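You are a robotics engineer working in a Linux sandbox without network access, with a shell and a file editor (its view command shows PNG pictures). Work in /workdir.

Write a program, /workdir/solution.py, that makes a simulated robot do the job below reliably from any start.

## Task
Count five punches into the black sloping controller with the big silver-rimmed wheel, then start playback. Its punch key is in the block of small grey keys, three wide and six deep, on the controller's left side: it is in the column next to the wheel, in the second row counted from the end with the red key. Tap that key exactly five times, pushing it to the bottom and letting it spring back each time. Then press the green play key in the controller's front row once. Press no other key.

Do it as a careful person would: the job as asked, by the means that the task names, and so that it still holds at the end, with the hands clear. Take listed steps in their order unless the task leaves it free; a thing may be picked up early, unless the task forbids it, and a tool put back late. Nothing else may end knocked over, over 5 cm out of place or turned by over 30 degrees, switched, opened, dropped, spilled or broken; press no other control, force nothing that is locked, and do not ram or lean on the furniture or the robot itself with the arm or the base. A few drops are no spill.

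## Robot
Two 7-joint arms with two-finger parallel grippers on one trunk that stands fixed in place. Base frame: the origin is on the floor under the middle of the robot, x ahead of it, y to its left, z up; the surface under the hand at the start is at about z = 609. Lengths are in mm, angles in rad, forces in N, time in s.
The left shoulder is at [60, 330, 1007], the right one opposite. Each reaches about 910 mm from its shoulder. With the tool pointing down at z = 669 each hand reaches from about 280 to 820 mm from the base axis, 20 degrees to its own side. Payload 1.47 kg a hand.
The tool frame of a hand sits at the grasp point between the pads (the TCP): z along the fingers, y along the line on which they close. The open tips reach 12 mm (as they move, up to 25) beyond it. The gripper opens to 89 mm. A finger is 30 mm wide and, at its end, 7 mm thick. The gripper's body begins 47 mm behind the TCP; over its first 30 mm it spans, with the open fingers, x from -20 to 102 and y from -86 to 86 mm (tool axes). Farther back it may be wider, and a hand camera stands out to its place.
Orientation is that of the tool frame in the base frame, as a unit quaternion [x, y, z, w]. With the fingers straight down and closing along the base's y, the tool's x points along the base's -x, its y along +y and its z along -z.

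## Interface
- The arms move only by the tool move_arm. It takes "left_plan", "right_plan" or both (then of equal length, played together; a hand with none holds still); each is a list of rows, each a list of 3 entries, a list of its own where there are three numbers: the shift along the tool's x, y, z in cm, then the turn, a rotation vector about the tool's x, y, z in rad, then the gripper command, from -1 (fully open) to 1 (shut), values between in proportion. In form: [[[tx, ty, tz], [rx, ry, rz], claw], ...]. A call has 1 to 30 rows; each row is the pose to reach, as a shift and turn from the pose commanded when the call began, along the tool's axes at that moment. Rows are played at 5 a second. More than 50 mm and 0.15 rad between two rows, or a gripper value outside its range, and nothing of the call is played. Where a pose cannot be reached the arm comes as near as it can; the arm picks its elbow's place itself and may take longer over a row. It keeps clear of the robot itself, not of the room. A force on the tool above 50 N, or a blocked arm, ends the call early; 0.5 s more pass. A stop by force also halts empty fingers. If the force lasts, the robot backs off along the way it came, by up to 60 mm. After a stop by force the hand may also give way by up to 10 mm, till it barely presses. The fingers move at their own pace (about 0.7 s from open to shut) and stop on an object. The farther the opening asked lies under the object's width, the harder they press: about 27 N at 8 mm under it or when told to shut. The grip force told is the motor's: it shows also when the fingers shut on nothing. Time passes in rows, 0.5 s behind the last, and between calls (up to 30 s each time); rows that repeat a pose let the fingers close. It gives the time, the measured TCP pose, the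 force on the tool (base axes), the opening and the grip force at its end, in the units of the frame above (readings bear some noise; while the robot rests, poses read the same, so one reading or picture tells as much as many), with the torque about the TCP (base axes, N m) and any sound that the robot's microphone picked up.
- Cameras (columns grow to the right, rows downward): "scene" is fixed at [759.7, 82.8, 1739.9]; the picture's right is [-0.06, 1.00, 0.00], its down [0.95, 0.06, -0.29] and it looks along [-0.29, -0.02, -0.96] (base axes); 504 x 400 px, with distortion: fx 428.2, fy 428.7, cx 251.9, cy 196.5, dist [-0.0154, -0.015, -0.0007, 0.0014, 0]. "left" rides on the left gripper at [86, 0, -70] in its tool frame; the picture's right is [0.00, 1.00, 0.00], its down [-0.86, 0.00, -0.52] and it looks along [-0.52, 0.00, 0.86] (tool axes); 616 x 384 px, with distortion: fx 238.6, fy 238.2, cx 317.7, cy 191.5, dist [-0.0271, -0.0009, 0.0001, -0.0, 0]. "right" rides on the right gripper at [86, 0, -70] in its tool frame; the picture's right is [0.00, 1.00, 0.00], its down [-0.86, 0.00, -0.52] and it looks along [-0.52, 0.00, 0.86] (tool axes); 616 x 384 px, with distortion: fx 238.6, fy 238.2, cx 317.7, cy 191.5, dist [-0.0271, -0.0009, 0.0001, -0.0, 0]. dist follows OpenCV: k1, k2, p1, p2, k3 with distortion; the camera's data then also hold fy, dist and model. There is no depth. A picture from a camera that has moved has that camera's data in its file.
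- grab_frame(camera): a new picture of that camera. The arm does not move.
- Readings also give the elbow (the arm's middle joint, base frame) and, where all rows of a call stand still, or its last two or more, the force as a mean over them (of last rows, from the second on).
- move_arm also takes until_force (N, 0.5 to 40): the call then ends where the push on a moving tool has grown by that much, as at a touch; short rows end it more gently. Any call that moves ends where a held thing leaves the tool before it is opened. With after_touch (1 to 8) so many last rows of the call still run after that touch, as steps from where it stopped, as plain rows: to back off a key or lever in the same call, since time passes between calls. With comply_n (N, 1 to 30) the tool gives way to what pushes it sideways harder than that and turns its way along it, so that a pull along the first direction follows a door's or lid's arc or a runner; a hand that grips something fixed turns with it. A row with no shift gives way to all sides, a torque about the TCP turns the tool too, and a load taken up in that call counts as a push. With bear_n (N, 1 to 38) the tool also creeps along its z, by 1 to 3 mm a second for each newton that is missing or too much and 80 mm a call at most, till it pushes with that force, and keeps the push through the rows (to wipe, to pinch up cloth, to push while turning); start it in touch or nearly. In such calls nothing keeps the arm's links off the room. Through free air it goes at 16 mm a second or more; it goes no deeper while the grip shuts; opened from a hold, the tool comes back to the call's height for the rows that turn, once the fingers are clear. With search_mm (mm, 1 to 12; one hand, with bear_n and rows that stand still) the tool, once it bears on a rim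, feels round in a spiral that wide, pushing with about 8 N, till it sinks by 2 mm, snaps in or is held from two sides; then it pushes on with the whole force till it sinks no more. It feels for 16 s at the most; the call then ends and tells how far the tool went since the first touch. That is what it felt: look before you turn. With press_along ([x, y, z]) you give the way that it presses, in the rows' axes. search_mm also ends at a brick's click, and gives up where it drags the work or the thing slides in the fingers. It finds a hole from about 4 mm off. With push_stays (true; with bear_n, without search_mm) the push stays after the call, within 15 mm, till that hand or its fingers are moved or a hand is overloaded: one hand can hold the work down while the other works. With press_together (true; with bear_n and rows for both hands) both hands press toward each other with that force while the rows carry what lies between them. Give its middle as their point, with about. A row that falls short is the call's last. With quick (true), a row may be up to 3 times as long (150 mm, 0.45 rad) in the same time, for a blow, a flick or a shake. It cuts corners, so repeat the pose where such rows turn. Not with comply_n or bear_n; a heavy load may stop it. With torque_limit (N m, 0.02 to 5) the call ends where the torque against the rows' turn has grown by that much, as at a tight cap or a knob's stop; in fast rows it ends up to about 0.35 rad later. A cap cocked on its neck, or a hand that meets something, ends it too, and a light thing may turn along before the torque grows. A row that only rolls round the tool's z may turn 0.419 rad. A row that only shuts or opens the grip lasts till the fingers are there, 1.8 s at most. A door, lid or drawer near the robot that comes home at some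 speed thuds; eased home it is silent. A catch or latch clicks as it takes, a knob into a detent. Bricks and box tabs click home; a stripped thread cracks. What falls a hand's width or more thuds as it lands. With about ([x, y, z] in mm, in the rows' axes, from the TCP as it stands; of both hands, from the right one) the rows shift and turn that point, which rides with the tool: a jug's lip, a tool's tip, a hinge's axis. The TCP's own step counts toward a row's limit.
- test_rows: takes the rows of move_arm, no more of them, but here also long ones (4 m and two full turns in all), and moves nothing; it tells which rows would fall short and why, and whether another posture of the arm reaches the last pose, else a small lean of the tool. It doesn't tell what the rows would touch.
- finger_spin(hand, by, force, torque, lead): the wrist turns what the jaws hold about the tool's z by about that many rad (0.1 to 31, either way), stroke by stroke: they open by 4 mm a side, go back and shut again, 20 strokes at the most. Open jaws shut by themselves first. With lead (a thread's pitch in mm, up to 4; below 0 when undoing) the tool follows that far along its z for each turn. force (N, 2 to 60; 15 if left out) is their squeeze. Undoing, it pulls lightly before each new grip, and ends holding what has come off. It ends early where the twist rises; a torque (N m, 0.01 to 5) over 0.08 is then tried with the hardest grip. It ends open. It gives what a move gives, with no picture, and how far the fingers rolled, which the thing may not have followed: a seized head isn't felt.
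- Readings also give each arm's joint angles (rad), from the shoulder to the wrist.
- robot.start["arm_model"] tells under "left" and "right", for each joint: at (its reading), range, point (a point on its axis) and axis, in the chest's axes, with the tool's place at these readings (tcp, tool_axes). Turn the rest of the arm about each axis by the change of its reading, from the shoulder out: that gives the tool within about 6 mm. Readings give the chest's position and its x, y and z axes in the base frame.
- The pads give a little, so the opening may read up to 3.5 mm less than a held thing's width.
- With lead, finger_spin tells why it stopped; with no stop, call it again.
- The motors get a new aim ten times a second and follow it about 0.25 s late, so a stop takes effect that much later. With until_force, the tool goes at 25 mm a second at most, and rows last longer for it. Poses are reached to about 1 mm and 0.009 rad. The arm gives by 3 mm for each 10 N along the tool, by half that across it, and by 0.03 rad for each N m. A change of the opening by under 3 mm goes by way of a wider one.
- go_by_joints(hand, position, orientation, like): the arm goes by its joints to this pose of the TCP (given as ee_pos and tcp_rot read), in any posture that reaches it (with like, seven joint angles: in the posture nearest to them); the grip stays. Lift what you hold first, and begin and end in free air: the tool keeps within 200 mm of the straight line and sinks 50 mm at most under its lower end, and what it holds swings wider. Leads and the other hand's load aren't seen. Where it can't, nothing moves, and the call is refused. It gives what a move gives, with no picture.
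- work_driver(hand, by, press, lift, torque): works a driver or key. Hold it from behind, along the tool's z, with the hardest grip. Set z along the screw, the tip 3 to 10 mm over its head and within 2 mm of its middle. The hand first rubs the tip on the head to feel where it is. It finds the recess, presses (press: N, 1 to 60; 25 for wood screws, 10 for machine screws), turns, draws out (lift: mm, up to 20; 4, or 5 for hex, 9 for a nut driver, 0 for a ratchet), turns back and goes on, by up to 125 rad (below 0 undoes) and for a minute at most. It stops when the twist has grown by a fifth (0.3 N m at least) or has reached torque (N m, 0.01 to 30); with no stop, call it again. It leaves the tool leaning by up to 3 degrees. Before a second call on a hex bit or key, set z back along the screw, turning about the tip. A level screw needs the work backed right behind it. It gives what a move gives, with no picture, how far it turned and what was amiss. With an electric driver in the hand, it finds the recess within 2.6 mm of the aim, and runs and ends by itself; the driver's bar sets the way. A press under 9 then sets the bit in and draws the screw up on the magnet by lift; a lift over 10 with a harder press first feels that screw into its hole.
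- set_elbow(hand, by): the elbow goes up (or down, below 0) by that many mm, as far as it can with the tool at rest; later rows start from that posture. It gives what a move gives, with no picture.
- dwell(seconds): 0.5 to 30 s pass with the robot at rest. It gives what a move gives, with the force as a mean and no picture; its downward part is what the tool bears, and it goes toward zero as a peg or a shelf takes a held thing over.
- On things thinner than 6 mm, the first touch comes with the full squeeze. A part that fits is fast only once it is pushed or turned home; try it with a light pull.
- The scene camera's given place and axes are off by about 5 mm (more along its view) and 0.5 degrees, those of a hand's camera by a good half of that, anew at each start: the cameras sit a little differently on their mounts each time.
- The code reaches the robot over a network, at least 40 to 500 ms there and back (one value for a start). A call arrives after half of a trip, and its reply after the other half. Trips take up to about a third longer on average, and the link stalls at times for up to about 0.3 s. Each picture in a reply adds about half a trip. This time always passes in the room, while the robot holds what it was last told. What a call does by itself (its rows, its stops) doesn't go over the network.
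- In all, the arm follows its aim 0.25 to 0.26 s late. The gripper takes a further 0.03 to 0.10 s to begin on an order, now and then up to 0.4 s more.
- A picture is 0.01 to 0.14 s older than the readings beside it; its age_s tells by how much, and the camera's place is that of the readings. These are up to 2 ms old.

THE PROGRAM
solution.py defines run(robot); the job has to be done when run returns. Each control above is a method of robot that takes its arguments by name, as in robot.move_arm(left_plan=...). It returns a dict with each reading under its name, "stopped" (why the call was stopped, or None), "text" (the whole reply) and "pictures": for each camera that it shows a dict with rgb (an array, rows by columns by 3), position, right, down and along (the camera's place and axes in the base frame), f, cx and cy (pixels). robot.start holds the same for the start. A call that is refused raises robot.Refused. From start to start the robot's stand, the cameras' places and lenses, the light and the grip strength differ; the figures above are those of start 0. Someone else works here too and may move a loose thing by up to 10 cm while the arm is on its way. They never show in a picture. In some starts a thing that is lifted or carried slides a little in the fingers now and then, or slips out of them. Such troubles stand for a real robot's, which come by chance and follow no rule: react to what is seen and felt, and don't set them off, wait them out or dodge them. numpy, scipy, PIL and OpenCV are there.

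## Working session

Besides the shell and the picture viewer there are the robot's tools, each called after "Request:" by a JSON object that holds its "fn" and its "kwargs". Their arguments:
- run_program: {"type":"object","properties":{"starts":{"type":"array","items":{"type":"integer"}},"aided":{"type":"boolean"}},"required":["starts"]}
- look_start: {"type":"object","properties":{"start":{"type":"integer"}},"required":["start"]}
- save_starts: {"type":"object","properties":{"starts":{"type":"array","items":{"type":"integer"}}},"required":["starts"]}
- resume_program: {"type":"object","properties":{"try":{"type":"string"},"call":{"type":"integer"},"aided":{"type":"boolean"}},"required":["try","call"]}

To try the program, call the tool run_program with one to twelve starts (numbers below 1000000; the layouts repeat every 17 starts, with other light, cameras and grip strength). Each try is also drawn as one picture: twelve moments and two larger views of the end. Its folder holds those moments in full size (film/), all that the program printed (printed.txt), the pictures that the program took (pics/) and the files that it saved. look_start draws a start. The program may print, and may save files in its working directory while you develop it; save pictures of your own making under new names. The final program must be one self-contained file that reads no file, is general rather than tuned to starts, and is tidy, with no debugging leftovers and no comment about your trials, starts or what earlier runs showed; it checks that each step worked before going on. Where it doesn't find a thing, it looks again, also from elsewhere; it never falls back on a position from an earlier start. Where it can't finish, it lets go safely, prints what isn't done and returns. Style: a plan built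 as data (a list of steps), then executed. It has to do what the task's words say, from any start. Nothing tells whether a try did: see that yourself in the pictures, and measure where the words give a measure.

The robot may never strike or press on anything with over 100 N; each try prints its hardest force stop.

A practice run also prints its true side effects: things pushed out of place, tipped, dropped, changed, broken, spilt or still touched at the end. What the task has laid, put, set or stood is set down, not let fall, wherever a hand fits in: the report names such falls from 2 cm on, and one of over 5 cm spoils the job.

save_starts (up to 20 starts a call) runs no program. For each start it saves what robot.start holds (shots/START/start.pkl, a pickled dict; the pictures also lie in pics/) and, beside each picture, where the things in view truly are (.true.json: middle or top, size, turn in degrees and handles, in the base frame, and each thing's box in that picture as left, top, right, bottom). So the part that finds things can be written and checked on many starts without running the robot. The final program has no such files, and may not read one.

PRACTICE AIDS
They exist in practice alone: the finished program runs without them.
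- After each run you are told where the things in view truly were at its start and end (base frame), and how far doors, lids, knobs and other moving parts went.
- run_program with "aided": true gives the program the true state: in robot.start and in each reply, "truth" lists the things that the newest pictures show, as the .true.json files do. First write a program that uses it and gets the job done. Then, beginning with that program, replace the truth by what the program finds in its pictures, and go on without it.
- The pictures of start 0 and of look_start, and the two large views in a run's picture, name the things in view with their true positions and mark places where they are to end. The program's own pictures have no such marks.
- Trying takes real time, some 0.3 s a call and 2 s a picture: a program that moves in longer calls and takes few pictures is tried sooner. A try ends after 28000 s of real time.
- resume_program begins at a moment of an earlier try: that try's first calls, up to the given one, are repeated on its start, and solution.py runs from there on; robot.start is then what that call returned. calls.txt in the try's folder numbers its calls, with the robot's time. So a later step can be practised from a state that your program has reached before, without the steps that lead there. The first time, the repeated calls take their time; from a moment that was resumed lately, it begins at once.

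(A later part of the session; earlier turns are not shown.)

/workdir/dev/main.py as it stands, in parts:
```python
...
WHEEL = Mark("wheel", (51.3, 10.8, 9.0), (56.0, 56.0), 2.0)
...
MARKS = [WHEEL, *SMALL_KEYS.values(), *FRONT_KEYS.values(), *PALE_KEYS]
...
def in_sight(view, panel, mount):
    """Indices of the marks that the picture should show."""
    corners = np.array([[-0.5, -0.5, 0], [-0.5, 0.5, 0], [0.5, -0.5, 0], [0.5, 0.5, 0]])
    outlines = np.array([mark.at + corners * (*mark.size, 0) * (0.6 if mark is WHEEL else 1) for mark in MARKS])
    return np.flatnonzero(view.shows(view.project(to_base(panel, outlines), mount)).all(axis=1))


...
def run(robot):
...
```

```bash
cd /workdir; cat dev/main.py; ls runs runs/010_start2 runs/010_start2/pics
```

```text
"""Counts five punches into the sloping desk controller, then starts its playback.

The controller is recognised by its wheel and the keys round it. One hand, shut and leaning, taps
with the lower edge of its fingertips. The hand's camera is first calibrated against the controller,
every tap is lined up in a new picture, ended by force and confirmed by the key's click.
"""
from collections import namedtuple

import cv2
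import numpy as np
from scipy.optimize import least_squares
from scipy.spatial.transform import Rotation

Pose = namedtuple("Pose", "origin axes")
Mark = namedtuple("Mark", "kind at size weight")
Sighting = namedtuple("Sighting", "view found pixels panel")
Step = namedtuple("Step", "what action arguments")

# The controller's face in mm, along the panel's axes: u to the right, v up the slope, n out of the face.
# Small keys go by (column from the left, row from the red key's end); the origin is on top of key (3, 2).
SLOPE = np.radians(20.0)
WHEEL = Mark("wheel", (51.3, 10.8, 9.0), (56.0, 56.0), 2.0)
WHEEL_RIM = 3.6
SMALL_KEYS = {(column, row): Mark("small", (16.0 * (column - 3), 16.0 * (row - 2), 0.0), (8.5, 6.5), 0.5)
              for column in range(1, 4) for row in range(1, 7)}
FRONT_KEYS = {name: Mark("front", (-26.8 + 25.5 * i, -42.8, 0.0), (19.0, 9.0), weight)
              for i, (name, weight) in enumerate(
                  [("record", 1.0), ("stop", 0.4), ("play", 1.0), ("rewind", 0.4), ("forward", 0.4)])}
PALE_KEYS = [Mark("pale", (21.0 + 15.0 * i, v, 0.0), (12.0, 7.5), 1.0) for i in range(5) for v in (53.0, 66.0)]
MARKS = [WHEEL, *SMALL_KEYS.values(), *FRONT_KEYS.values(), *PALE_KEYS]
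MARK_AT = np.array([mark.at for mark in MARKS])
MARK_WEIGHT = np.array([mark.weight for mark in MARKS])
PLAY_LAMP = (24.2, -31.5, -2.5)

# Where the fingertips' edge comes down. On the punch key it keeps toward the side with no neighbour.
PUNCH_SPOT = np.add(SMALL_KEYS[3, 2].at, (1.0, 0.0, 0.0))
PLAY_SPOT = np.array(FRONT_KEYS["play"].at)
PUNCHES = 5

# The hand.
SHUT, OPEN = 1.0, -1.0
TIP = np.array([-13.5, 0.0, 25.0])  # the lower edge of the shut fingertips, in the tool frame
LEAN = 30.0  # degrees from the panel's normal, so that this edge alone touches
NO_MOUNT = np.zeros(6)
MOUNT_SPREAD = np.array([3.0, 3.0, 5.0, 0.008, 0.008, 0.008])
# Half width of the shut fingers in their camera's picture against the distance below its centre, in focal lengths.
FINGER_OUTLINE = ((0.08, 0.19, 0.21, 0.40, 0.44, 0.80), (0.09, 0.09, 0.18, 0.20, 0.28, 0.55))

# Places of the tip on the panel's axes, with the hand's lean and roll in degrees.
OVERVIEW = ((15.0, -70.0, 130.0), LEAN, 0.0)
CALIBRATION_VIEWS = [((15.0, -65.0, 50.0), 25.0, 40.0), ((15.0, -65.0, 50.0), 25.0, -40.0),
                     ((15.0, -70.0, 60.0), 5.0, 0.0), ((15.0, -65.0, 45.0), 38.0, 0.0)]
# Places of the tip in the base frame (y toward the hand's own side) from which to look over the desk.
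LOOKOUTS = [(560.0, 80.0, 1100.0), (540.0, 280.0, 1100.0), (540.0, -80.0, 1100.0)]
ASIDE = 320.0

# Tapping, in mm and N.
TRAVEL_HEIGHT = 35.0
HOVER = 7.0
AIM_TOLERANCE = np.array([1.5, 1.0, 2.5])
TAP_STEP = 0.6
TAP_DEPTH = 8.5
TAP_FORCE = 3.5
BUMP_FORCE = 8.0


class Failure(Exception):
    """A step cannot be done."""


# ---------------------------------------------------------------------------------------------- geometry

def turn(rotvec):
    return Rotation.from_rotvec(rotvec).as_matrix()


def to_base(pose, points):
    return pose.origin + np.asarray(points, float) @ pose.axes.T


def to_local(pose, points):
    return (points - pose.origin) @ pose.axes


def nudged(pose, change):
    """The pose shifted by change[:3] and turned by change[3:], along its own axes."""
    return Pose(to_base(pose, change[:3]), pose.axes @ turn(change[3:]))


def resting_axes(heading):
    """The panel's axes when the controller stands level and its slope rises toward this heading."""
    return turn([0, 0, heading - np.pi / 2]) @ turn([SLOPE, 0, 0])


def stance(panel, tip, lean=LEAN, roll=0.0):
    """The tool's pose with its tip at this place on the panel's axes, pointing up the slope, camera on top."""
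    upright = np.array([[0.0, 1.0, 0.0], [1.0, 0.0, 0.0], [0.0, 0.0, -1.0]])
    axes = panel.axes @ turn([np.radians(lean), 0, 0]) @ upright @ turn([0, 0, np.radians(roll)])
    return Pose(to_base(panel, tip) - axes @ TIP, axes)


# ------------------------------------------------------------------------------------------------ seeing

class View:
    """One picture and its camera. A `mount` is a correction to the camera's stated pose."""

    def __init__(self, picture, fingers_shut=False):
        self.rgb = np.asarray(picture["rgb"], np.float32)
        self.light = np.sqrt(self.rgb.max(axis=2))
        self.stated = Pose(np.array(picture["position"], float),
                           np.column_stack([picture["right"], picture["down"], picture["along"]]))
        self.focal = np.array([picture["f"], picture.get("fy", picture["f"])])
        self.centre = np.array([picture["cx"], picture["cy"]])
        self.dist = np.array(picture.get("dist", np.zeros(5)), float)
        self.fingers_shut = fingers_shut

    def project(self, points, mount):
        local = to_local(nudged(self.stated, mount), points)
        depth = np.maximum(local[..., 2], 1.0)
        x, y = np.clip(local[..., 0] / depth, -2, 2), np.clip(local[..., 1] / depth, -2, 2)
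        k1, k2, p1, p2, k3 = self.dist
        r2 = x * x + y * y
        radial = 1 + r2 * (k1 + r2 * (k2 + r2 * k3))
        bent = np.stack([x * radial + 2 * p1 * x * y + p2 * (r2 + 2 * x * x),
                         y * radial + 2 * p2 * x * y + p1 * (r2 + 2 * y * y)], axis=-1)
        return bent * self.focal + self.centre

    def point_at(self, pixel, depth, mount):
        matrix = np.array([[self.focal[0], 0, self.centre[0]], [0, self.focal[1], self.centre[1]], [0, 0, 1]])
        x, y = cv2.undistortPoints(np.array([[pixel]], float), matrix, self.dist).ravel()
        return to_base(nudged(self.stated, mount), depth * np.array([x, y, 1.0]))

    def shows(self, pixels):
        """Which of these pixels lie in the picture and clear of the shut fingers."""
        height, width = self.light.shape
        inside = ((pixels >= 1) & (pixels <= [width - 2, height - 2])).all(axis=-1)
        if not self.fingers_shut:
            return inside
        x, y = np.moveaxis((pixels - self.centre) / self.focal, -1, 0)
        return inside & (np.abs(x) > np.interp(y, *FINGER_OUTLINE, left=-1))


def sample(image, pixels):
    pixels = pixels.astype(np.float32)
    return cv2.remap(image, pixels[..., 0], pixels[..., 1], cv2.INTER_LINEAR, borderMode=cv2.BORDER_REPLICATE)


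def grid(half_u, half_v, step):
    """Points `step` apart that fill a rectangle about the origin of the panel's plane."""
    columns, rows = round(half_u / step), round(half_v / step)
    u, v = np.meshgrid(np.arange(-columns, columns + 1) * step, np.arange(-rows, rows + 1) * step)
    return np.stack([u, v, np.zeros_like(u)], axis=-1)


def drawing(mark, step, blur):
    """A mark drawn bright on dark, `step` mm to a pixel."""
    half = np.array(mark.size) / 2
    points = grid(*(half + (6.0 if mark is WHEEL else 2.0)), step)[..., :2]
    if mark is WHEEL:
        inside = WHEEL_RIM / 2 - np.abs(np.linalg.norm(points, axis=-1) - half[0] + WHEEL_RIM / 2)
    else:
        inside = (half - np.abs(points)).min(axis=-1)
    return np.tanh(inside / blur).astype(np.float32)


def peak(three):
    """Offset of the top of a parabola through three evenly spaced values."""
    return 0.5 * (three[0] - three[2]) / min(three[0] - 2 * three[1] + three[2], -1e-9)


def in_sight(view, panel, mount):
    """Indices of the marks that the picture should show."""
    corners = np.array([[-0.5, -0.5, 0], [-0.5, 0.5, 0], [0.5, -0.5, 0], [0.5, 0.5, 0]])
    outlines = np.array([mark.at + corners * (*mark.size, 0) * (0.6 if mark is WHEEL else 1) for mark in MARKS])
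    return np.flatnonzero(view.shows(view.project(to_base(panel, outlines), mount)).all(axis=1))


def measure_marks(view, panel, mount, reach):
    """The marks that are found within `reach` mm of where the panel's pose puts them."""
    mm_per_pixel = np.linalg.norm(panel.origin - view.stated.origin) / view.focal[0]
    step = max(0.35, mm_per_pixel / 3)
    span = int(np.ceil(reach / step))
    found, pixels = [], []
    for index in in_sight(view, panel, mount):
        template = drawing(MARKS[index], step, 1.2 * mm_per_pixel)
        points = MARK_AT[index] + grid(*(np.array(template.shape[::-1]) // 2 + span) * step, step)
        patch = sample(view.light, view.project(to_base(panel, points), mount))
        score = cv2.matchTemplate(patch, template, cv2.TM_CCOEFF_NORMED)
        row, column = np.unravel_index(score.argmax(), score.shape)
        if score[row, column] > 0.4 and 0 < row < 2 * span and 0 < column < 2 * span:
            shift = np.array([column - span + peak(score[row, column - 1:column + 2]),
                              row - span + peak(score[row - 1:row + 2, column]), 0])
            found.append(index)
            pixels.append(view.project(to_base(panel, MARK_AT[index] + step * shift), mount))
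    return Sighting(view, np.array(found, int), np.reshape(pixels, (-1, 2)), panel)


def misfit(sighting, panel, mount):
    return sighting.view.project(to_base(panel, MARK_AT[sighting.found]), mount) - sighting.pixels


def fit(sightings, panel, mount, free_mount=False):
    """The panel's pose, and if it is free the camera's mount, that explain the sightings best."""
    def unpack(x):
        return nudged(panel, x[:6]), x[6:] if free_mount else mount

    def residuals(x):
        pose, correction = unpack(x)
        seen = [(misfit(s, pose, correction) * MARK_WEIGHT[s.found, None]).ravel() for s in sightings]
        standing_level = 10 * (pose.axes[2] - resting_axes(0)[2])
        return np.concatenate([*seen, standing_level, 0.3 * correction / MOUNT_SPREAD])

    first = np.r_[np.zeros(6), mount] if free_mount else np.zeros(6)
    return unpack(least_squares(residuals, first, loss="soft_l1", f_scale=0.4, x_scale="jac", max_nfev=60).x)


def track(view, panel, mount):
    """Refines a close guess of the panel's pose in one picture; None if the picture does not bear it out."""
    for reach in (5.5, 3.5, 2.5):
        sighting = measure_marks(view, panel, mount, reach)
        if len(sighting.found) < 12:
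            return None
        panel, _ = fit([sighting], panel, mount)
    agree = np.linalg.norm(misfit(sighting, panel, mount), axis=1) < 1.5
    found = sighting.found[agree]
    if MARKS.index(WHEEL) not in found or len(found) < max(14, 0.65 * len(in_sight(view, panel, mount))):
        return None
    return Sighting(view, found, sighting.pixels[agree], panel)


def wheel_candidates(view):
    """Depth and pixel of the few rings that look most like the wheel's rim."""
    step = 2.8
    template = drawing(WHEEL, step, step)
    rings = []
    for zoom in np.geomspace(0.14, 1.6, 52):
        image = cv2.resize(view.light, None, fx=zoom, fy=zoom,
                           interpolation=cv2.INTER_AREA if zoom < 1 else cv2.INTER_LINEAR)
        score = cv2.matchTemplate(image, template, cv2.TM_CCOEFF_NORMED)
        tops = (score > 0.35) & (score == cv2.dilate(score, np.ones((9, 9), np.uint8)))
        for row, column in zip(*np.nonzero(tops)):
            pixel = (np.array([column, row]) + len(template) / 2) / zoom - 0.5
            rings.append((score[row, column], zoom * step * view.focal[0], pixel))
    kept = []
    for _, depth, pixel in sorted(rings, key=lambda ring: -ring[0]):
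        if len(kept) < 5 and all(np.linalg.norm(pixel - other) > 6 for _, other in kept):
            kept.append((depth, pixel))
    return kept


def search(view, mount):
    """Finds the controller anywhere in a picture: a ring first, then the heading at which the keys fit round it."""
    cross = np.array([[0, 0, 0], [1, 0, 0], [-1, 0, 0], [0, 1, 0], [0, -1, 0]])
    probes = np.array([mark.at + cross * (mark.size[0] / 2 + 2, mark.size[1] / 2 + 2, 0)
                       for mark in MARKS if mark is not WHEEL]) - WHEEL.at
    headings = np.array([resting_axes(heading) for heading in np.radians(np.arange(0, 360, 2))])
    turned = np.einsum("hij,mpj->hmpi", headings, probes)
    for depth, pixel in wheel_candidates(view):
        guesses = []
        for scale in np.arange(0.88, 1.13, 0.02):
            middle = view.point_at(pixel, depth * scale, mount)
            pixels = view.project(middle + turned, mount)
            light = sample(view.light, pixels.reshape(len(headings), -1, 2)).reshape(pixels.shape[:-1])
            contrast = np.clip(light[..., 0] - np.median(light[..., 1:], axis=-1), -1.5, 1.5)
            score = (contrast * view.shows(pixels[:, :, 0])).sum(axis=1)
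            axes = headings[score.argmax()]
            guesses.append((score.max(), Pose(middle - axes @ WHEEL.at, axes)))
        for _, guess in sorted(guesses, key=lambda pair: -pair[0])[:2]:
            sighting = track(view, guess, mount)
            if sighting:
                return sighting
    return None


def colour(sighting, at, half_size, mount):
    """Mean RGB of a rectangle on the panel."""
    points = to_base(sighting.panel, at + grid(*half_size, 0.5))
    return sample(sighting.view.rgb, sighting.view.project(points, mount)).mean(axis=(0, 1))


def keys_are_red_and_green(sighting, mount):
    """Whether the record key is red and the play key green, beside the pale keys' neutral grey."""
    grey = np.mean([colour(sighting, key.at, (4, 2.5), mount) for key in PALE_KEYS], axis=0)
    record, play = (colour(sighting, FRONT_KEYS[name].at, (8, 3.5), mount) / grey for name in ("record", "play"))
    return record.argmax() == 0 and play.argmax() == 1


# ------------------------------------------------------------------------------------------------ moving

class Hand:
    def __init__(self, robot, side):
        self.robot = robot
        self.side = side
        self.outward = 1.0 if side == "left" else -1.0
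        self.claw = OPEN
        self.mount = NO_MOUNT
        self.reading = robot.start

    @property
    def pose(self):
        return Pose(np.array(self.reading[f"{self.side}_ee_pos"], float),
                    Rotation.from_quat(self.reading[f"{self.side}_tcp_rot"]).as_matrix())

    @property
    def tip(self):
        return to_base(self.pose, TIP)

    def look(self):
        return View(self.robot.grab_frame(camera=self.side)["pictures"][self.side], self.claw == SHUT)

    def way_to(self, goal):
        """Shift and turn to a pose, along the tool's axes."""
        return to_local(self.pose, goal.origin), Rotation.from_matrix(self.pose.axes.T @ goal.axes).as_rotvec()

    def row(self, shift, rotvec=(0.0, 0.0, 0.0)):
        return [(np.array(shift) / 10).tolist(), np.array(rotvec).tolist(), self.claw]

    def play(self, rows, **options):
        self.reading = self.robot.move_arm(**{f"{self.side}_plan": rows}, **options)
        return self.reading

    def reaches(self, goal):
        answer = self.robot.test_rows(**{f"{self.side}_plan": [self.row(*self.way_to(goal))]})
        return "every row is in reach" in answer["text"]

    def shut(self):
        self.claw = SHUT
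        if self.play([self.row((0, 0, 0))] * 2)[f"{self.side}_width"] > 3:
            raise Failure("the fingers did not shut")

    def move(self, goal):
        """Goes straight to a pose and lets the arm settle there."""
        for _ in range(3):
            shift, rotvec = self.way_to(goal)
            needed = max(1, int(np.ceil(max(np.linalg.norm(shift) / 30, np.linalg.norm(rotvec) / 0.11))))
            rows = [self.row(shift * k / needed, rotvec * k / needed) for k in range(1, min(needed, 27) + 1)]
            stopped = self.play(rows + rows[-1:] * 3)["stopped"]
            if np.linalg.norm(self.reading[f"{self.side}_wrist_force"]) > BUMP_FORCE:
                raise Failure("the hand met something")
            shift, rotvec = self.way_to(goal)
            if np.linalg.norm(shift) < 5 and np.linalg.norm(rotvec) < 0.05:
                return
            if stopped:
                break
        raise Failure(f"the {self.side} hand did not get there ({stopped or 'out of reach'})")

    def swing(self, goal):
        """Goes to a pose in free air that may need another posture of the arm."""
        if np.linalg.norm(self.way_to(goal)[1]) > 1.2:
            self.reading = self.robot.go_by_joints(hand=self.side, position=goal.origin.tolist(),
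                                                   orientation=Rotation.from_matrix(goal.axes).as_quat().tolist())
            if self.reading["stopped"]:
                raise Failure(f"the {self.side} arm was stopped ({self.reading['stopped']})")
        self.move(goal)

    def push(self, outward, height):
        """Goes slowly down from `height` above a key till it pushes with TAP_FORCE, and backs off at once."""
        depths = np.arange(max(height - 3.5, TAP_STEP), height + TAP_DEPTH, TAP_STEP)
        back = depths[-1] - np.array([5.0, 11.0, 11.0])
        inward = -outward @ self.pose.axes
        rows = [self.row(depth * inward) for depth in (*depths, *back)]
        return self.play(rows, until_force=TAP_FORCE, after_touch=len(back))


# ----------------------------------------------------------------------------------------------- the job

class Job:
    def __init__(self, robot):
        self.robot = robot
        self.hands = [Hand(robot, "left"), Hand(robot, "right")]
        self.hand = None
        self.panel = None

    def find_controller(self):
        for camera in ("scene", "left", "right"):
            sighting = search(View(self.robot.start["pictures"][camera]), NO_MOUNT)
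            if sighting:
                self.panel = sighting.panel
                return
        self.take_hand(self.hands[0])
        self.look_around()

    def take_hand(self, hand):
        """Makes room for this hand and shuts its fingers."""
        other, = (each for each in self.hands if each is not hand)
        x, _, z = other.pose.origin
        other.move(Pose(np.array([x, other.outward * ASIDE, z]), other.pose.axes))
        hand.shut()
        self.hand = hand

    def choose_hand(self):
        """Takes the hand that reaches the keys; of two, the one that points less along its arm and so has a freer wrist."""
        if self.hand:
            return
        pointing = self.panel.axes[:2, 1]

        def straightness(hand):
            arm = self.panel.origin[:2] - self.robot.start["arm_model"][hand.side]["point"][0][:2]
            return pointing @ arm / np.linalg.norm(arm)

        self.take_hand(min(self.hands, key=straightness))

    def look_around(self):
        """Looks for the controller with the scene camera and from several places above the desk."""
        for x, y, z in LOOKOUTS:
            self.hand.swing(stance(Pose(np.array([x, self.hand.outward * y, z]), resting_axes(0)), (0, 0, 0)))
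            sighting = (search(self.hand.look(), self.hand.mount)
                        or search(View(self.robot.grab_frame(camera="scene")["pictures"]["scene"]), NO_MOUNT))
            if sighting:
                self.panel = sighting.panel
                return
        raise Failure("the controller was not found")

    def glance(self):
        """Takes the panel's pose from a new picture of the hand's camera; None if that does not show it."""
        view = self.hand.look()
        sighting = track(view, self.panel, self.hand.mount) or search(view, self.hand.mount)
        if sighting:
            self.panel = sighting.panel
        return sighting

    def rise(self, height):
        """Lifts the tip straight off the panel to at least this height."""
        missing = height - to_local(self.panel, self.hand.tip)[2]
        if missing > 2:
            self.hand.move(Pose(self.hand.pose.origin + missing * self.panel.axes[:, 2], self.hand.pose.axes))

    def overview(self):
        """Brings the whole controller into the hand camera's view and returns that sighting."""
        for _ in range(4):
            expected = self.panel.origin
            self.rise(TRAVEL_HEIGHT)
            self.hand.swing(stance(self.panel, *OVERVIEW))
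            sighting = self.glance()
            if not sighting:
                self.look_around()
            elif np.linalg.norm(self.panel.origin - expected) < 30:
                return sighting
        raise Failure("the controller did not stay in view")

    def calibrate(self):
        """Finds how the camera sits on the hand from views of the controller with the hand turned several ways."""
        for _ in range(3):
            sightings = [self.overview()]
            if not keys_are_red_and_green(sightings[0], self.hand.mount):
                continue
            for place in CALIBRATION_VIEWS:
                self.hand.move(stance(self.panel, *place))
                sighting = self.glance()
                if not sighting or np.linalg.norm(sighting.panel.origin - sightings[0].panel.origin) > 20:
                    break
                sightings.append(sighting)
            else:
                panel, mount = fit(sightings, self.panel, self.hand.mount, free_mount=True)
                worst = max(np.median(np.linalg.norm(misfit(s, panel, mount), axis=1)) for s in sightings)
                if worst < 1.2 and (np.abs(mount) < 4 * MOUNT_SPREAD).all():
                    self.panel, self.hand.mount = panel, mount
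                    return
        raise Failure("the views of the controller do not agree")

    def line_up(self, spot):
        """Ends with the tip just over the spot, as the newest picture shows; returns the tip's height."""
        hover = spot + (0, 0, HOVER)
        for _ in range(12):
            error = to_local(self.panel, self.hand.tip) - hover
            if np.linalg.norm(error[:2]) > 6:
                self.rise(TRAVEL_HEIGHT)
                self.hand.move(stance(self.panel, spot + (0, 0, TRAVEL_HEIGHT)))
            elif (np.abs(error) > AIM_TOLERANCE).any():
                self.hand.move(stance(self.panel, hover))
            if not self.glance():
                self.overview()
                continue
            error = to_local(self.panel, self.hand.tip) - hover
            askew = np.linalg.norm(self.hand.way_to(stance(self.panel, hover))[1])
            if (np.abs(error) <= AIM_TOLERANCE).all() and askew < 0.06:
                return HOVER + error[2]
        raise Failure("the fingertips could not be lined up with the key")

    def tap(self, spot):
        """One stroke to the key's bottom and back. Only a stroke that made no click is tried again."""
        for attempt in range(3):
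            if attempt:
                self.calibrate()
            height = self.line_up(spot)
            reply = self.hand.push(self.panel.axes[:, 2], height)
            self.rise(HOVER - 1)
            if "click" in reply["text"]:
                return
        raise Failure("the key did not click")

    def check_playback(self):
        sighting = self.overview()
        lamp = colour(sighting, PLAY_LAMP, (3, 0.5), self.hand.mount)
        key = colour(sighting, PLAY_SPOT, (8, 3.5), self.hand.mount)
        if lamp.max() < 1.3 * key.max():
            raise Failure("the play lamp is not lit")

    def withdraw(self):
        if self.hand and self.panel:
            self.rise(OVERVIEW[0][2] - 10)


def build_plan():
    return [
        Step("find the controller", Job.find_controller, ()),
        Step("choose a hand", Job.choose_hand, ()),
        Step("calibrate its camera", Job.calibrate, ()),
        *(Step(f"tap the punch key ({count} of {PUNCHES})", Job.tap, (PUNCH_SPOT,)) for count in range(1, PUNCHES + 1)),
        Step("press the play key", Job.tap, (PLAY_SPOT,)),
        Step("draw back and check that it plays", Job.check_playback, ()),
    ]


def run(robot):
    job = Job(robot)
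    plan = build_plan()
    for number, step in enumerate(plan):
        try:
            step.action(job, *step.arguments)
        except (Failure, robot.Refused) as trouble:
            print(f"Stopped: {trouble}. Not done: {'; '.join(rest.what for rest in plan[number:])}.")
            try:
                job.withdraw()
            except (Failure, robot.Refused) as more:
                print(f"The hand could not be drawn back: {more}.")
            return
    print(f"Done: {PUNCHES} punches counted and playback started.")
runs:
002_start10
003_start0
004_start0
005_start0
006_start0
006_start1
006_start2
006_start3
006_start4
006_start5
007_start3
008_start2
009_start2
010_start2

runs/010_start2:
calls.txt
exp.txt
film
film.png
pics
printed.txt
solution.py

runs/010_start2/pics:
000_left.json
000_left.png
000_right.json
000_right.png
000_scene.json
000_scene.png
006_left.json
006_left.png
008_left.json
008_left.png
011_left.json
011_left.png
013_left.json
013_left.png
016_left.json
016_left.png
019_left.json
019_left.png
023_left.json
023_left.png
026_left.json
026_left.png
028_left.json
028_left.png
031_left.json
031_left.png
033_left.json
033_left.png
036_left.json
036_left.png
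038_left.json
038_left.png
041_left.json
041_left.png
043_left.json
043_left.png
046_left.json
046_left.png
048_left.json
048_left.png
051_left.json
051_left.png
053_left.json
053_left.png
056_left.json
056_left.png
058_left.json
058_left.png
062_left.json
062_left.png
065_left.json
065_left.png
067_left.json
067_left.png
070_left.json
070_left.png
072_left.json
072_left.png
075_left.json
075_left.png
077_left.json
077_left.png
080_left.json
080_left.png
```

```bash
cd /workdir; diff dev/main.py solution.py; cat dev/logwrap.py dev/report.py dev/trace.py dev/dbg.py; cat runs/010_start2/printed.txt; cat runs/010_start2/calls.txt
```

```text
528a529,556
> 
> def run(robot):
>     global TIP
>     np.set_printoptions(precision=1,suppress=True,linewidth=200)
>     job=Job(robot); job.find_controller(); job.choose_hand(); job.calibrate(); h=job.hand
>     out=open('exp.txt','w')
>     def state(tag,p0,look=True):
>         r=h.reading; f=np.array(r.get(h.side+'_mean force',r[h.side+'_wrist_force']))@p0.axes
>         s=''
>         if look:
>             g=job.glance(); s=f"panel {to_local(p0,job.panel.origin)} {len(g.found) if g else None}"
>         keys={q['name']:q['now'] for q in r.get('truth',[]) if abs(q.get('now',0))>0.01 and 'key' in q['name']}
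>         print(tag,'tip',to_local(p0,h.tip),'F',f,r.get('heard'),keys,s,(r['stopped'] or '')[:50],file=out,flush=True)
>     for roll,tip in ((-40.,(-15,-7,25.)),(0.,(-15,0,25.))):
>         job.rise(35)
>         TIP=np.array(tip); stance.__defaults__=(30.,roll)
>         spot=np.zeros(3)
>         h.move(stance(job.panel,spot+(0,0,35)))
>         if roll:
>             height=job.line_up(spot); p0=job.panel; d=-p0.axes[:,2]@h.pose.axes
>             h.play([h.row(d*(height-2.5))]*4); state('start',p0,False)
>             for i in range(9):
>                 h.play([h.row(d*0.8)]*4); state(f'static {i}',p0,False)
>             h.play([h.row(-d*12)]*4); state('back',p0)
>         for k in range(12):
>             height=job.line_up(spot); p0=job.panel; d=-p0.axes[:,2]@h.pose.axes
>             pre=to_local(p0,h.tip)
>             h.play([h.row(d*(height-x)) for x in (3,1.5,0,-1.5,-3,-4.5,-4.5,0,7,7)]); state(f'roll {roll} {pre}',p0)


# ---- development logging
import pickle
_run = run
_LOG = []
class _Spy:
    def __init__(s, r): s.__dict__['r'] = r; s.__dict__['start'] = r.start; s.__dict__['Refused'] = r.Refused
    def __getattr__(s, name):
        f = getattr(s.r, name)
        def call(**kw):
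            out = f(**kw); _LOG.append((name, kw, out)); return out
        return call
def _note(cls, name, get):
    f = getattr(cls, name)
    def g(self, *a):
        out = f(self, *a); _LOG.append(('note:' + name, a, get(self, out))); return out
    setattr(cls, name, g)
_note(Job, 'calibrate', lambda j, o: (tuple(j.panel), j.hand.mount, j.hand.side))
_note(Job, 'line_up', lambda j, o: (tuple(j.panel), j.hand.tip, o))
def run(robot):
    try: _run(_Spy(robot))
    finally: pickle.dump(_LOG, open('log.pkl', 'wb'))
import sys,pickle,glob,numpy as np
from scipy.spatial.transform import Rotation
np.set_printoptions(precision=1,suppress=True,linewidth=220)
verbose='-v' in sys.argv
for d in sorted(sum([glob.glob(a) for a in sys.argv[1:] if a!='-v'],[])):
    log=pickle.load(open(d+'/log.pkl','rb')); side='left'
    print('==',d,open(d+'/printed.txt').read().strip()[-200:],'calls',sum(not l[0].startswith('note') for l in log),'pics',sum(l[0]=='grab_frame' for l in log))
    for name,kw,out in log:
        if name=='note:calibrate':
            side=out[2]; print('  cal',side,out[0][0],out[1][:3],np.degrees(out[1][3:]))
        if name=='note:line_up':
            (o,A),tip,h=out; pre=(tip-o)@A
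        if name in('move_arm','go_by_joints'):
            s=kw.get('hand') or [k for k in kw if k.endswith('_plan')][0][:-5]
            extra=[l for l in out['text'].split('\n') if not l.startswith(('left','right','chest','time'))]
            if 'until_force' in kw:
                R=Rotation.from_quat(out[s+'_tcp_rot']).as_matrix(); t=np.array(out[s+'_ee_pos'])+R@[-13.5,0,25]
                print('  tap',pre,'->',(t-o)@A,out['time_s'],repr(out['stopped'])[:110] if verbose else bool(out['stopped']),out.get('heard'),extra if verbose else '')
            elif verbose or extra or out['stopped']: print('  ',name,s,out['time_s'],out[s+'_joint angles'],out['stopped'],extra)
import sys; sys.path.insert(0,'dev')
import pickle
from main import *
np.set_printoptions(precision=1,suppress=True,linewidth=200)
log=pickle.load(open(sys.argv[1]+'/log.pkl','rb'))
cal=[l for l in log if l[0]=='note:calibrate'][0][2]; p0=p=Pose(*cal[0]); mount=cal[1]; side=cal[2]
on=False
for name,kw,out in log:
    if name=='note:calibrate': on=True
    if not on: continue
    if name=='grab_frame':
        v=View(out['pictures'][side],True); s=track(v,p,mount) or search(v,mount)
        if s: p=s.panel; print('   pic',len(s.found),to_local(p0,p.origin),np.degrees(Rotation.from_matrix(p0.axes.T@p.axes).as_rotvec()))
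    if name=='move_arm' and 'until_force' in kw: print('TAP',out.get('heard'),out[side+'_wrist_force'],[l for l in out['text'].split('\n') if 'touch' in l])
import sys; sys.path.insert(0,'dev')
import pickle
from main import *
np.set_printoptions(precision=2,suppress=True,linewidth=200)
log=pickle.load(open(sys.argv[1]+'/log.pkl','rb'))
cal=[l for l in log if l[0]=='note:calibrate'][0][2]; p=Pose(*cal[0]); mount=cal[1]
pics=[l[2]['pictures'][cal[2]] for l in log if l[0]=='grab_frame']
ims=[]
for i in map(int,sys.argv[2:]):
    v=View(pics[i],True)
    s=measure_marks(v,p,mount,3.5); t=track(v,p,mount)
    print(i,t is not None,'wheel in sight',0 in in_sight(v,p,mount),len(in_sight(v,p,mount)),len(s.found),np.median(np.linalg.norm(misfit(s,p,mount),axis=1)))
    im=np.clip((v.rgb[:,:,::-1]/255.)**0.6*255,0,255).astype(np.uint8).copy()
    yy,xx=np.mgrid[:384,:616]; m=v.shows(np.stack([xx,yy],-1).astype(float)); im[~m,0]+=40
    for q in s.pixels: cv2.circle(im,tuple(q.round().astype(int)),1,(0,0,255),-1)
    ims.append(im[:340,120:520])
cv2.imwrite('pics/z.png',np.vstack([np.hstack(ims[:3]),np.hstack(ims[3:])]) if len(ims)==6 else np.hstack(ims))
Traceback (most recent call last):
  File "solution.py", line 548, in run
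    height=job.line_up(spot); p0=job.panel; d=-p0.axes[:,2]@h.pose.axes
  File "solution.py", line 478, in line_up
    raise Failure("the fingertips could not be lined up with the key")
<run_path>.Failure: the fingertips could not be lined up with the key
1 2.9 s move_arm
2 4.4 s move_arm
3 8.9 s go_by_joints
4 10.3 s move_arm
5 10.3 s grab_frame
6 13.4 s move_arm
7 13.5 s grab_frame
8 17.7 s move_arm
9 17.8 s grab_frame
10 21.0 s move_arm
11 21.1 s grab_frame
12 23.9 s move_arm
13 24.0 s grab_frame
14 27.2 s move_arm
15 28.7 s move_arm
16 28.8 s grab_frame
17 31.4 s move_arm
18 34.0 s move_arm
19 34.1 s grab_frame
20 37.1 s move_arm
21 37.1 s grab_frame
22 41.2 s move_arm
23 41.3 s grab_frame
24 44.4 s move_arm
25 44.4 s grab_frame
26 48.5 s move_arm
27 48.6 s grab_frame
28 51.6 s move_arm
29 51.6 s grab_frame
30 55.6 s move_arm
31 55.7 s grab_frame
32 58.7 s move_arm
33 58.8 s grab_frame
34 62.7 s move_arm
35 62.8 s grab_frame
36 65.8 s move_arm
37 65.8 s grab_frame
38 69.9 s move_arm
39 70.0 s grab_frame
40 73.0 s move_arm
41 73.1 s grab_frame
42 77.2 s move_arm
43 77.3 s grab_frame
44 80.3 s move_arm
45 80.3 s grab_frame
46 84.3 s move_arm
47 84.4 s grab_frame
48 87.4 s move_arm
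49 88.8 s move_arm
50 88.8 s grab_frame
51 93.4 s move_arm
52 93.4 s grab_frame
53 96.5 s move_arm
54 96.5 s grab_frame
55 100.7 s move_arm
56 100.8 s grab_frame
57 103.8 s move_arm
58 103.9 s grab_frame
59 108.0 s move_arm
60 108.0 s grab_frame
61 111.1 s move_arm
62 111.2 s grab_frame
63 115.9 s move_arm
64 115.9 s grab_frame
```

```bash
cd /workdir; python -c "
import cv2,numpy as np
ims=[cv2.imread(f'runs/010_start2/pics/{n}_left.png') for n in ('019','023','026','028')]
ims=[np.clip((i/255.)**0.6*255,0,255).astype(np.uint8) for i in ims]
cv2.imwrite('pics/z.png',np.vstack([np.hstack(ims[:2]),np.hstack(ims[2:])]))"; cat runs/010_start2/pics/023_left.json
```

```text
{"position": [660.4, -76.5, 1102.7], "right": [0.2723, -0.9623, -0.0013], "down": [-0.917, -0.2591, -0.3033], "along": [0.2916, 0.0838, -0.9528], "f": 238.6, "cx": 317.7, "cy": 191.5, "fy": 238.2, "dist": [-0.0271, -0.0009, 0.0001, -0.0, 0], "model": "radial", "age_s": 0.039}
```

View /workdir/pics/z.png

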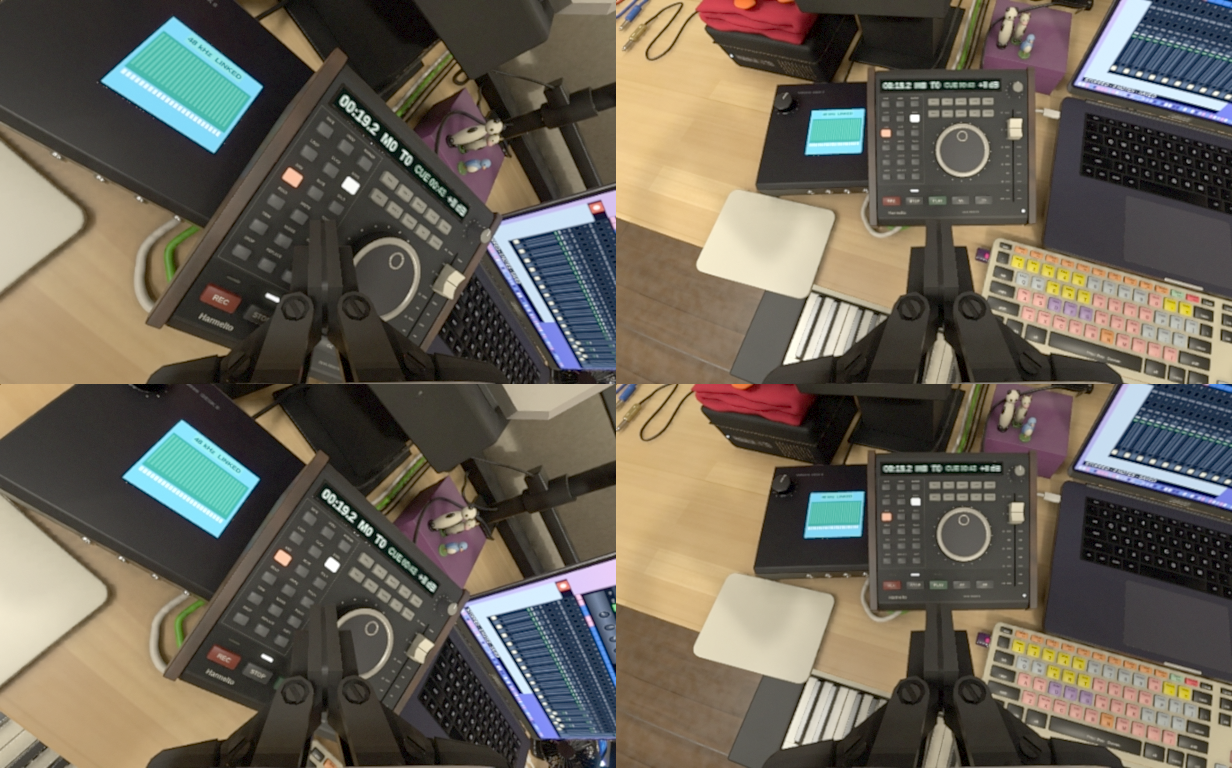

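```bash
cd /workdir; python - <<'E'
s=open('dev/main.py').read()
s=s.replace("""    if MARKS.index(WHEEL) not in found or len(found) < max(14, 0.65 * len(in_sight(view, panel, mount))):
        return None
""","""    expected, wheel = in_sight(view, panel, mount), MARKS.index(WHEEL)
    if len(found) < max(14, 0.65 * len(expected)) or (wheel in expected and wheel not in found):
        return None
""")
open('dev/main.py','w').write(s)
sol=open('solution.py').read()
exp=sol[sol.rindex('\ndef run(robot):'):]
open('dev/exp1.py','w').write(exp)
E
cat dev/main.py dev/exp1.py > solution.py
```

```text
(no output)
```

Request:
{"fn": "run_program", "kwargs": {"starts": [2], "aided": true}}

```text
start 2: the program ran to its end; ended at 166 s after 134 calls; force stops 0; side effects: none; picture: runs/011_start2/film.png
truly, at the start (base frame, mm): punch key middle [763.0, -24.0, 861.0], slid to -0.0 (shut 0.0, open 2.0); play key middle [731.0, -59.0, 847.0], slid to -0.0 (shut 0.0, open 2.0); trackpad middle [635.0, 149.0, 784.0], turned -87.0 degrees; c two piano key middle [488.0, 103.0, 670.0], turned to -0.0 degrees (shut 0.0, open 3.0); c sharp two piano key middle [523.0, 91.0, 678.0], turned to -0.0 degrees (shut 0.0, open 3.0); synth power switch middle [613.0, 160.0, 702.0], turned to 14.0 degrees (shut -14.0, open 14.0); d two piano key middle [487.0, 78.0, 670.0], turned to -0.0 degrees (shut 0.0, open 3.0); d sharp two piano key middle [523.0, 64.0, 678.0], turned to -0.0 degrees (shut 0.0, open 3.0); e two piano key middle [488.0, 52.0, 670.0], turned to -0.0 degrees (shut 0.0, open 3.0); record key middle [717.0, -10.0, 847.0], slid to -0.0 (shut 0.0, open 2.0); f two piano key middle [487.0, 33.0, 670.0], turned to -0.0 degrees (shut 0.0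, open 3.0); drop key middle [740.0, 2.0, 856.0], slid to -0.0 (shut 0.0, open 2.0); f sharp two piano key middle [523.0, 22.0, 678.0], turned to -0.0 degrees (shut 0.0, open 3.0); pitch wheel middle [616.0, 101.0, 685.0], turned to 0.0 degrees (shut -35.0, open 35.0); trim key middle [755.0, 6.0, 861.0], slid to -0.0 (shut 0.0, open 2.0); g two piano key middle [486.0, 8.0, 670.0], turned to -0.0 degrees (shut 0.0, open 3.0)
truly, at the end (base frame, mm): play key middle [730.0, -73.0, 847.0], slid to -0.0 (shut 0.0, open 2.0); write key middle [767.0, -16.0, 867.0], slid to -0.0 (shut 0.0, open 2.0); trim key middle [747.0, -6.0, 861.0], slid to -0.0 (shut 0.0, open 2.0); read key middle [761.0, -1.0, 867.0], slid to -0.0 (shut 0.0, open 2.0); solo key middle [787.0, -25.0, 872.0], slid to -0.0 (shut 0.0, open 2.0); drop key middle [733.0, -12.0, 856.0], slid to -0.0 (shut 0.0, open 2.0); controller mute key middle [781.0, -10.0, 872.0], slid to -0.0 (shut 0.0, open 2.0); arm key middle [775.0, 5.0, 872.0], slid to -0.0 (shut 0.0, open 2.0); stop key middle [720.0, -50.0, 847.0], slid to -0.0 (shut 0.0, open 2.0); bars key middle [801.0, -19.0, 877.0], slid to -0.0 (shut 0.0, open 2.0); click key middle [795.0, -4.0, 877.0], slid to -0.0 (shut 0.0, open 2.0); jog wheel middle [786.0, -80.0, 870.0], turned to -0.1 degrees (shut 0.0, open 360.0); loop key middle [789.0, 10.0, 877.0], slid to -0.0 (shut 0.0, open 2.0); bank back key middle [813.0, -37.0, 879.0], slid to -0.0 (shut 0.0, open 2.0); marker key middle [815.0, -14.0, 882.0], slid to -0.0 (shut 0.0, open 2.0); undo key middle [809.0, 1.0, 882.0], slid to -0.0 (shut 0.0, open 2.0)
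truly, parts that move: punch key slides from 0 (shut) to 2 (open) mm: -0 at the start, -0 to 1.5 on the way, -0 at the end; play key slides from 0 (shut) to 2 (open) mm: -0 at the start, -0 to -0 on the way, -0 at the end; c two piano key turns from 0 (shut) to 3 (open) degrees: -0 at the start, -0 to -0 on the way, -0 at the end; c sharp two piano key turns from 0 (shut) to 3 (open) degrees: -0 at the start, -0 to -0 on the way, -0 at the end; synth power switch turns from -14 (shut) to 14 (open) degrees: 14 at the start, 14 to 14 on the way, 14 at the end; d two piano key turns from 0 (shut) to 3 (open) degrees: -0 at the start, -0 to -0 on the way, -0 at the end; d sharp two piano key turns from 0 (shut) to 3 (open) degrees: -0 at the start, -0 to -0 on the way, -0 at the end; e two piano key turns from 0 (shut) to 3 (open) degrees: -0 at the start, -0 to -0 on the way, -0 at the end
```

```bash
cd /workdir; cat runs/011_start2/exp.txt
```

```text
start tip [0.5 1.1 2. ] F [-0.  0. -0.] None {}  
static 0 tip [0.4 0.9 0.9] F [0.  0.2 0.2] None {}  
static 1 tip [0.8 1.4 0.6] F [ 0.2 -0.2  0.1] None {}  
static 2 tip [-0.3  1.7 -0.5] F [0.  0.  0.1] None {}  
static 3 tip [-0.8  2.2 -1. ] F [-0.2  0.3  0.5] None {'punch key': 0.2}  
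static 4 tip [ 0.   2.8 -1.2] F [0.1 0.2 0.3] None {'punch key': 0.2}  
static 5 tip [-0.7  2.6 -1.7] F [0.1 0.1 0.9] click, click {'punch key': 0.9}  
static 6 tip [-0.7  2.4 -2.5] F [0.2 0.6 1. ] None {'punch key': 1.4}  
static 7 tip [-0.4  2.5 -2.9] F [-0.9 -0.5  2.3] None {'punch key': 1.5}  
static 8 tip [-0.4  2.6 -2.9] F [0.  0.7 2.4] None {'punch key': 1.5}  
back tip [-0.8  3.3  8.6] F [ 0.1 -0.3  0.2] None {} panel [ 0.1 -0.1 -0. ] 22 
roll -40.0 [-0.  -0.4  6.3] tip [ 0.7 -1.6  6. ] F [-0.8 -0.7  0. ] click {} panel [-0.1  0.1 -0.4] 23 
roll -40.0 [ 0.3 -0.1  6.9] tip [0.8 1.1 6.2] F [0.3 0.5 0. ] click {} panel [ 0.5  0.  -0.1] 22 
roll -40.0 [0.3 0.2 6.8] tip [-0.9 -1.3  7.1] F [-0.5  0.2 -0.5] click {} panel [ 0.2 -0.1  0.1] 23 
roll -40.0 [0.1 0.8 7.5] tip [ 1.  -0.7  6.5] F [ 0.1  0.  -0.8] click {} panel [-0.   0.   0.4] 22 
roll -40.0 [ 0.9 -0.6  6.4] tip [0.6 0.7 7.8] F [ 0.4  1.  -1. ] click, click {} panel [-0.1 -0.1  0. ] 22 
roll -40.0 [0.8 0.8 7.7] tip [0.7 0.8 6.7] F [-0.4  0.1 -0.1] click, click {} panel [0.1 0.3 0.1] 22 
roll -40.0 [0.6 0.5 6.7] tip [-0.2  0.1  7.3] F [-0.4  0.3 -0.1] click {} panel [-0.1 -0.1 -0.1] 22 
roll -40.0 [-0.2  0.2  7.5] tip [0.8 0.4 7.6] F [-1.1  0.6 -0.2] click {} panel [-0.2  0.1  0.1] 22 
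roll -40.0 [1.1 0.3 7.4] tip [0.9 1.1 7. ] F [-0.3  0.1  0.1] click {} panel [ 0.2 -0.2 -0.1] 22 
roll -40.0 [-0.2 -0.4  7.8] tip [-1.  -0.7  6.2] F [-0.5  0.1 -0.5] click {} panel [-0.1  0.1  0.4] 22 
roll -40.0 [-1.  -0.7  5.7] tip [-0.2 -1.4  7.4] F [-0.3 -0.  -0.3] click, click {} panel [-0.  -0.2 -0.3] 22 
roll -40.0 [0.8 0.6 6.9] tip [ 0.2 -0.2  7.6] F [-0.5 -0.2  0.9] click {} panel [ 0.2 -0.1 -0.2] 22 
roll 0.0 [-0.5  0.5  7.9] tip [-0.8  0.3  7.2] F [-0.4 -1.1  0.9] click, click, click, click {} panel [ 3.9 -1.8  0.1] 18 
roll 0.0 [-0.2 -0.5  6.3] tip [-0.5 -0.3  6.7] F [-0.6  1.1  0.5] click, click, click {} panel [ 2.2 -0.5  0.1] 22 
roll 0.0 [0.9 0.2 6.6] tip [-0.1  0.1  6.1] F [ 0.  -0.1  0.4] click, click {} panel [-4.7  0.4  0.4] 25 
roll 0.0 [0.7 0.1 7.9] tip [0.5 1.2 8.2] F [-0.   0.1 -0.6] click {} panel [-0.2 -0.  -0.3] 21 
roll 0.0 [ 0.4 -0.   6.7] tip [ 1.  -0.8  6.3] F [0.6 0.4 0.7] click {} panel [ 0.1 -0.3 -0.2] 21 
roll 0.0 [ 0.8 -0.4  6.6] tip [ 0.6 -0.8  7.4] F [ 0.   0.2 -0.8] click, click {} panel [ 1.9 -1.   0.4] 21 
roll 0.0 [-1.3  0.2  7. ] tip [-0.7  0.1  7.6] F [ 0.4  0.8 -0.3] click, click, click, click {} panel [ 3.9 -1.6  0.4] 20 
roll 0.0 [-0.5  0.3  6. ] tip [-1.8  0.6  6.7] F [-0.6  0.3  0.6] click, click, click, click {} panel [ 4.5 -1.5  0. ] 18 
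roll 0.0 [0.9 1.  6.9] tip [1.8 2.8 8.8] F [-0.5 -0.8  0.5] click, click, click {} panel [-9.3  1.   0.1] 23 
roll 0.0 [0.  0.6 8.3] tip [-0.5  1.5  7.2] F [ 0.4 -0.7 -0.6] click {} panel [0.1 0.  0. ] 21 
roll 0.0 [ 0.3 -0.3  7.2] tip [-0.5 -1.2  6.3] F [-0.9 -0.1 -0.6] click, click, click, click {} panel [ 4.1 -1.6  0.7] 21 
roll 0.0 [-0.6  0.   7.2] tip [ 0.4 -0.9  6.3] F [-0.4  0.2  0.7] click, click, click {} panel [ 3.6 -0.8  0.2] 21 
```

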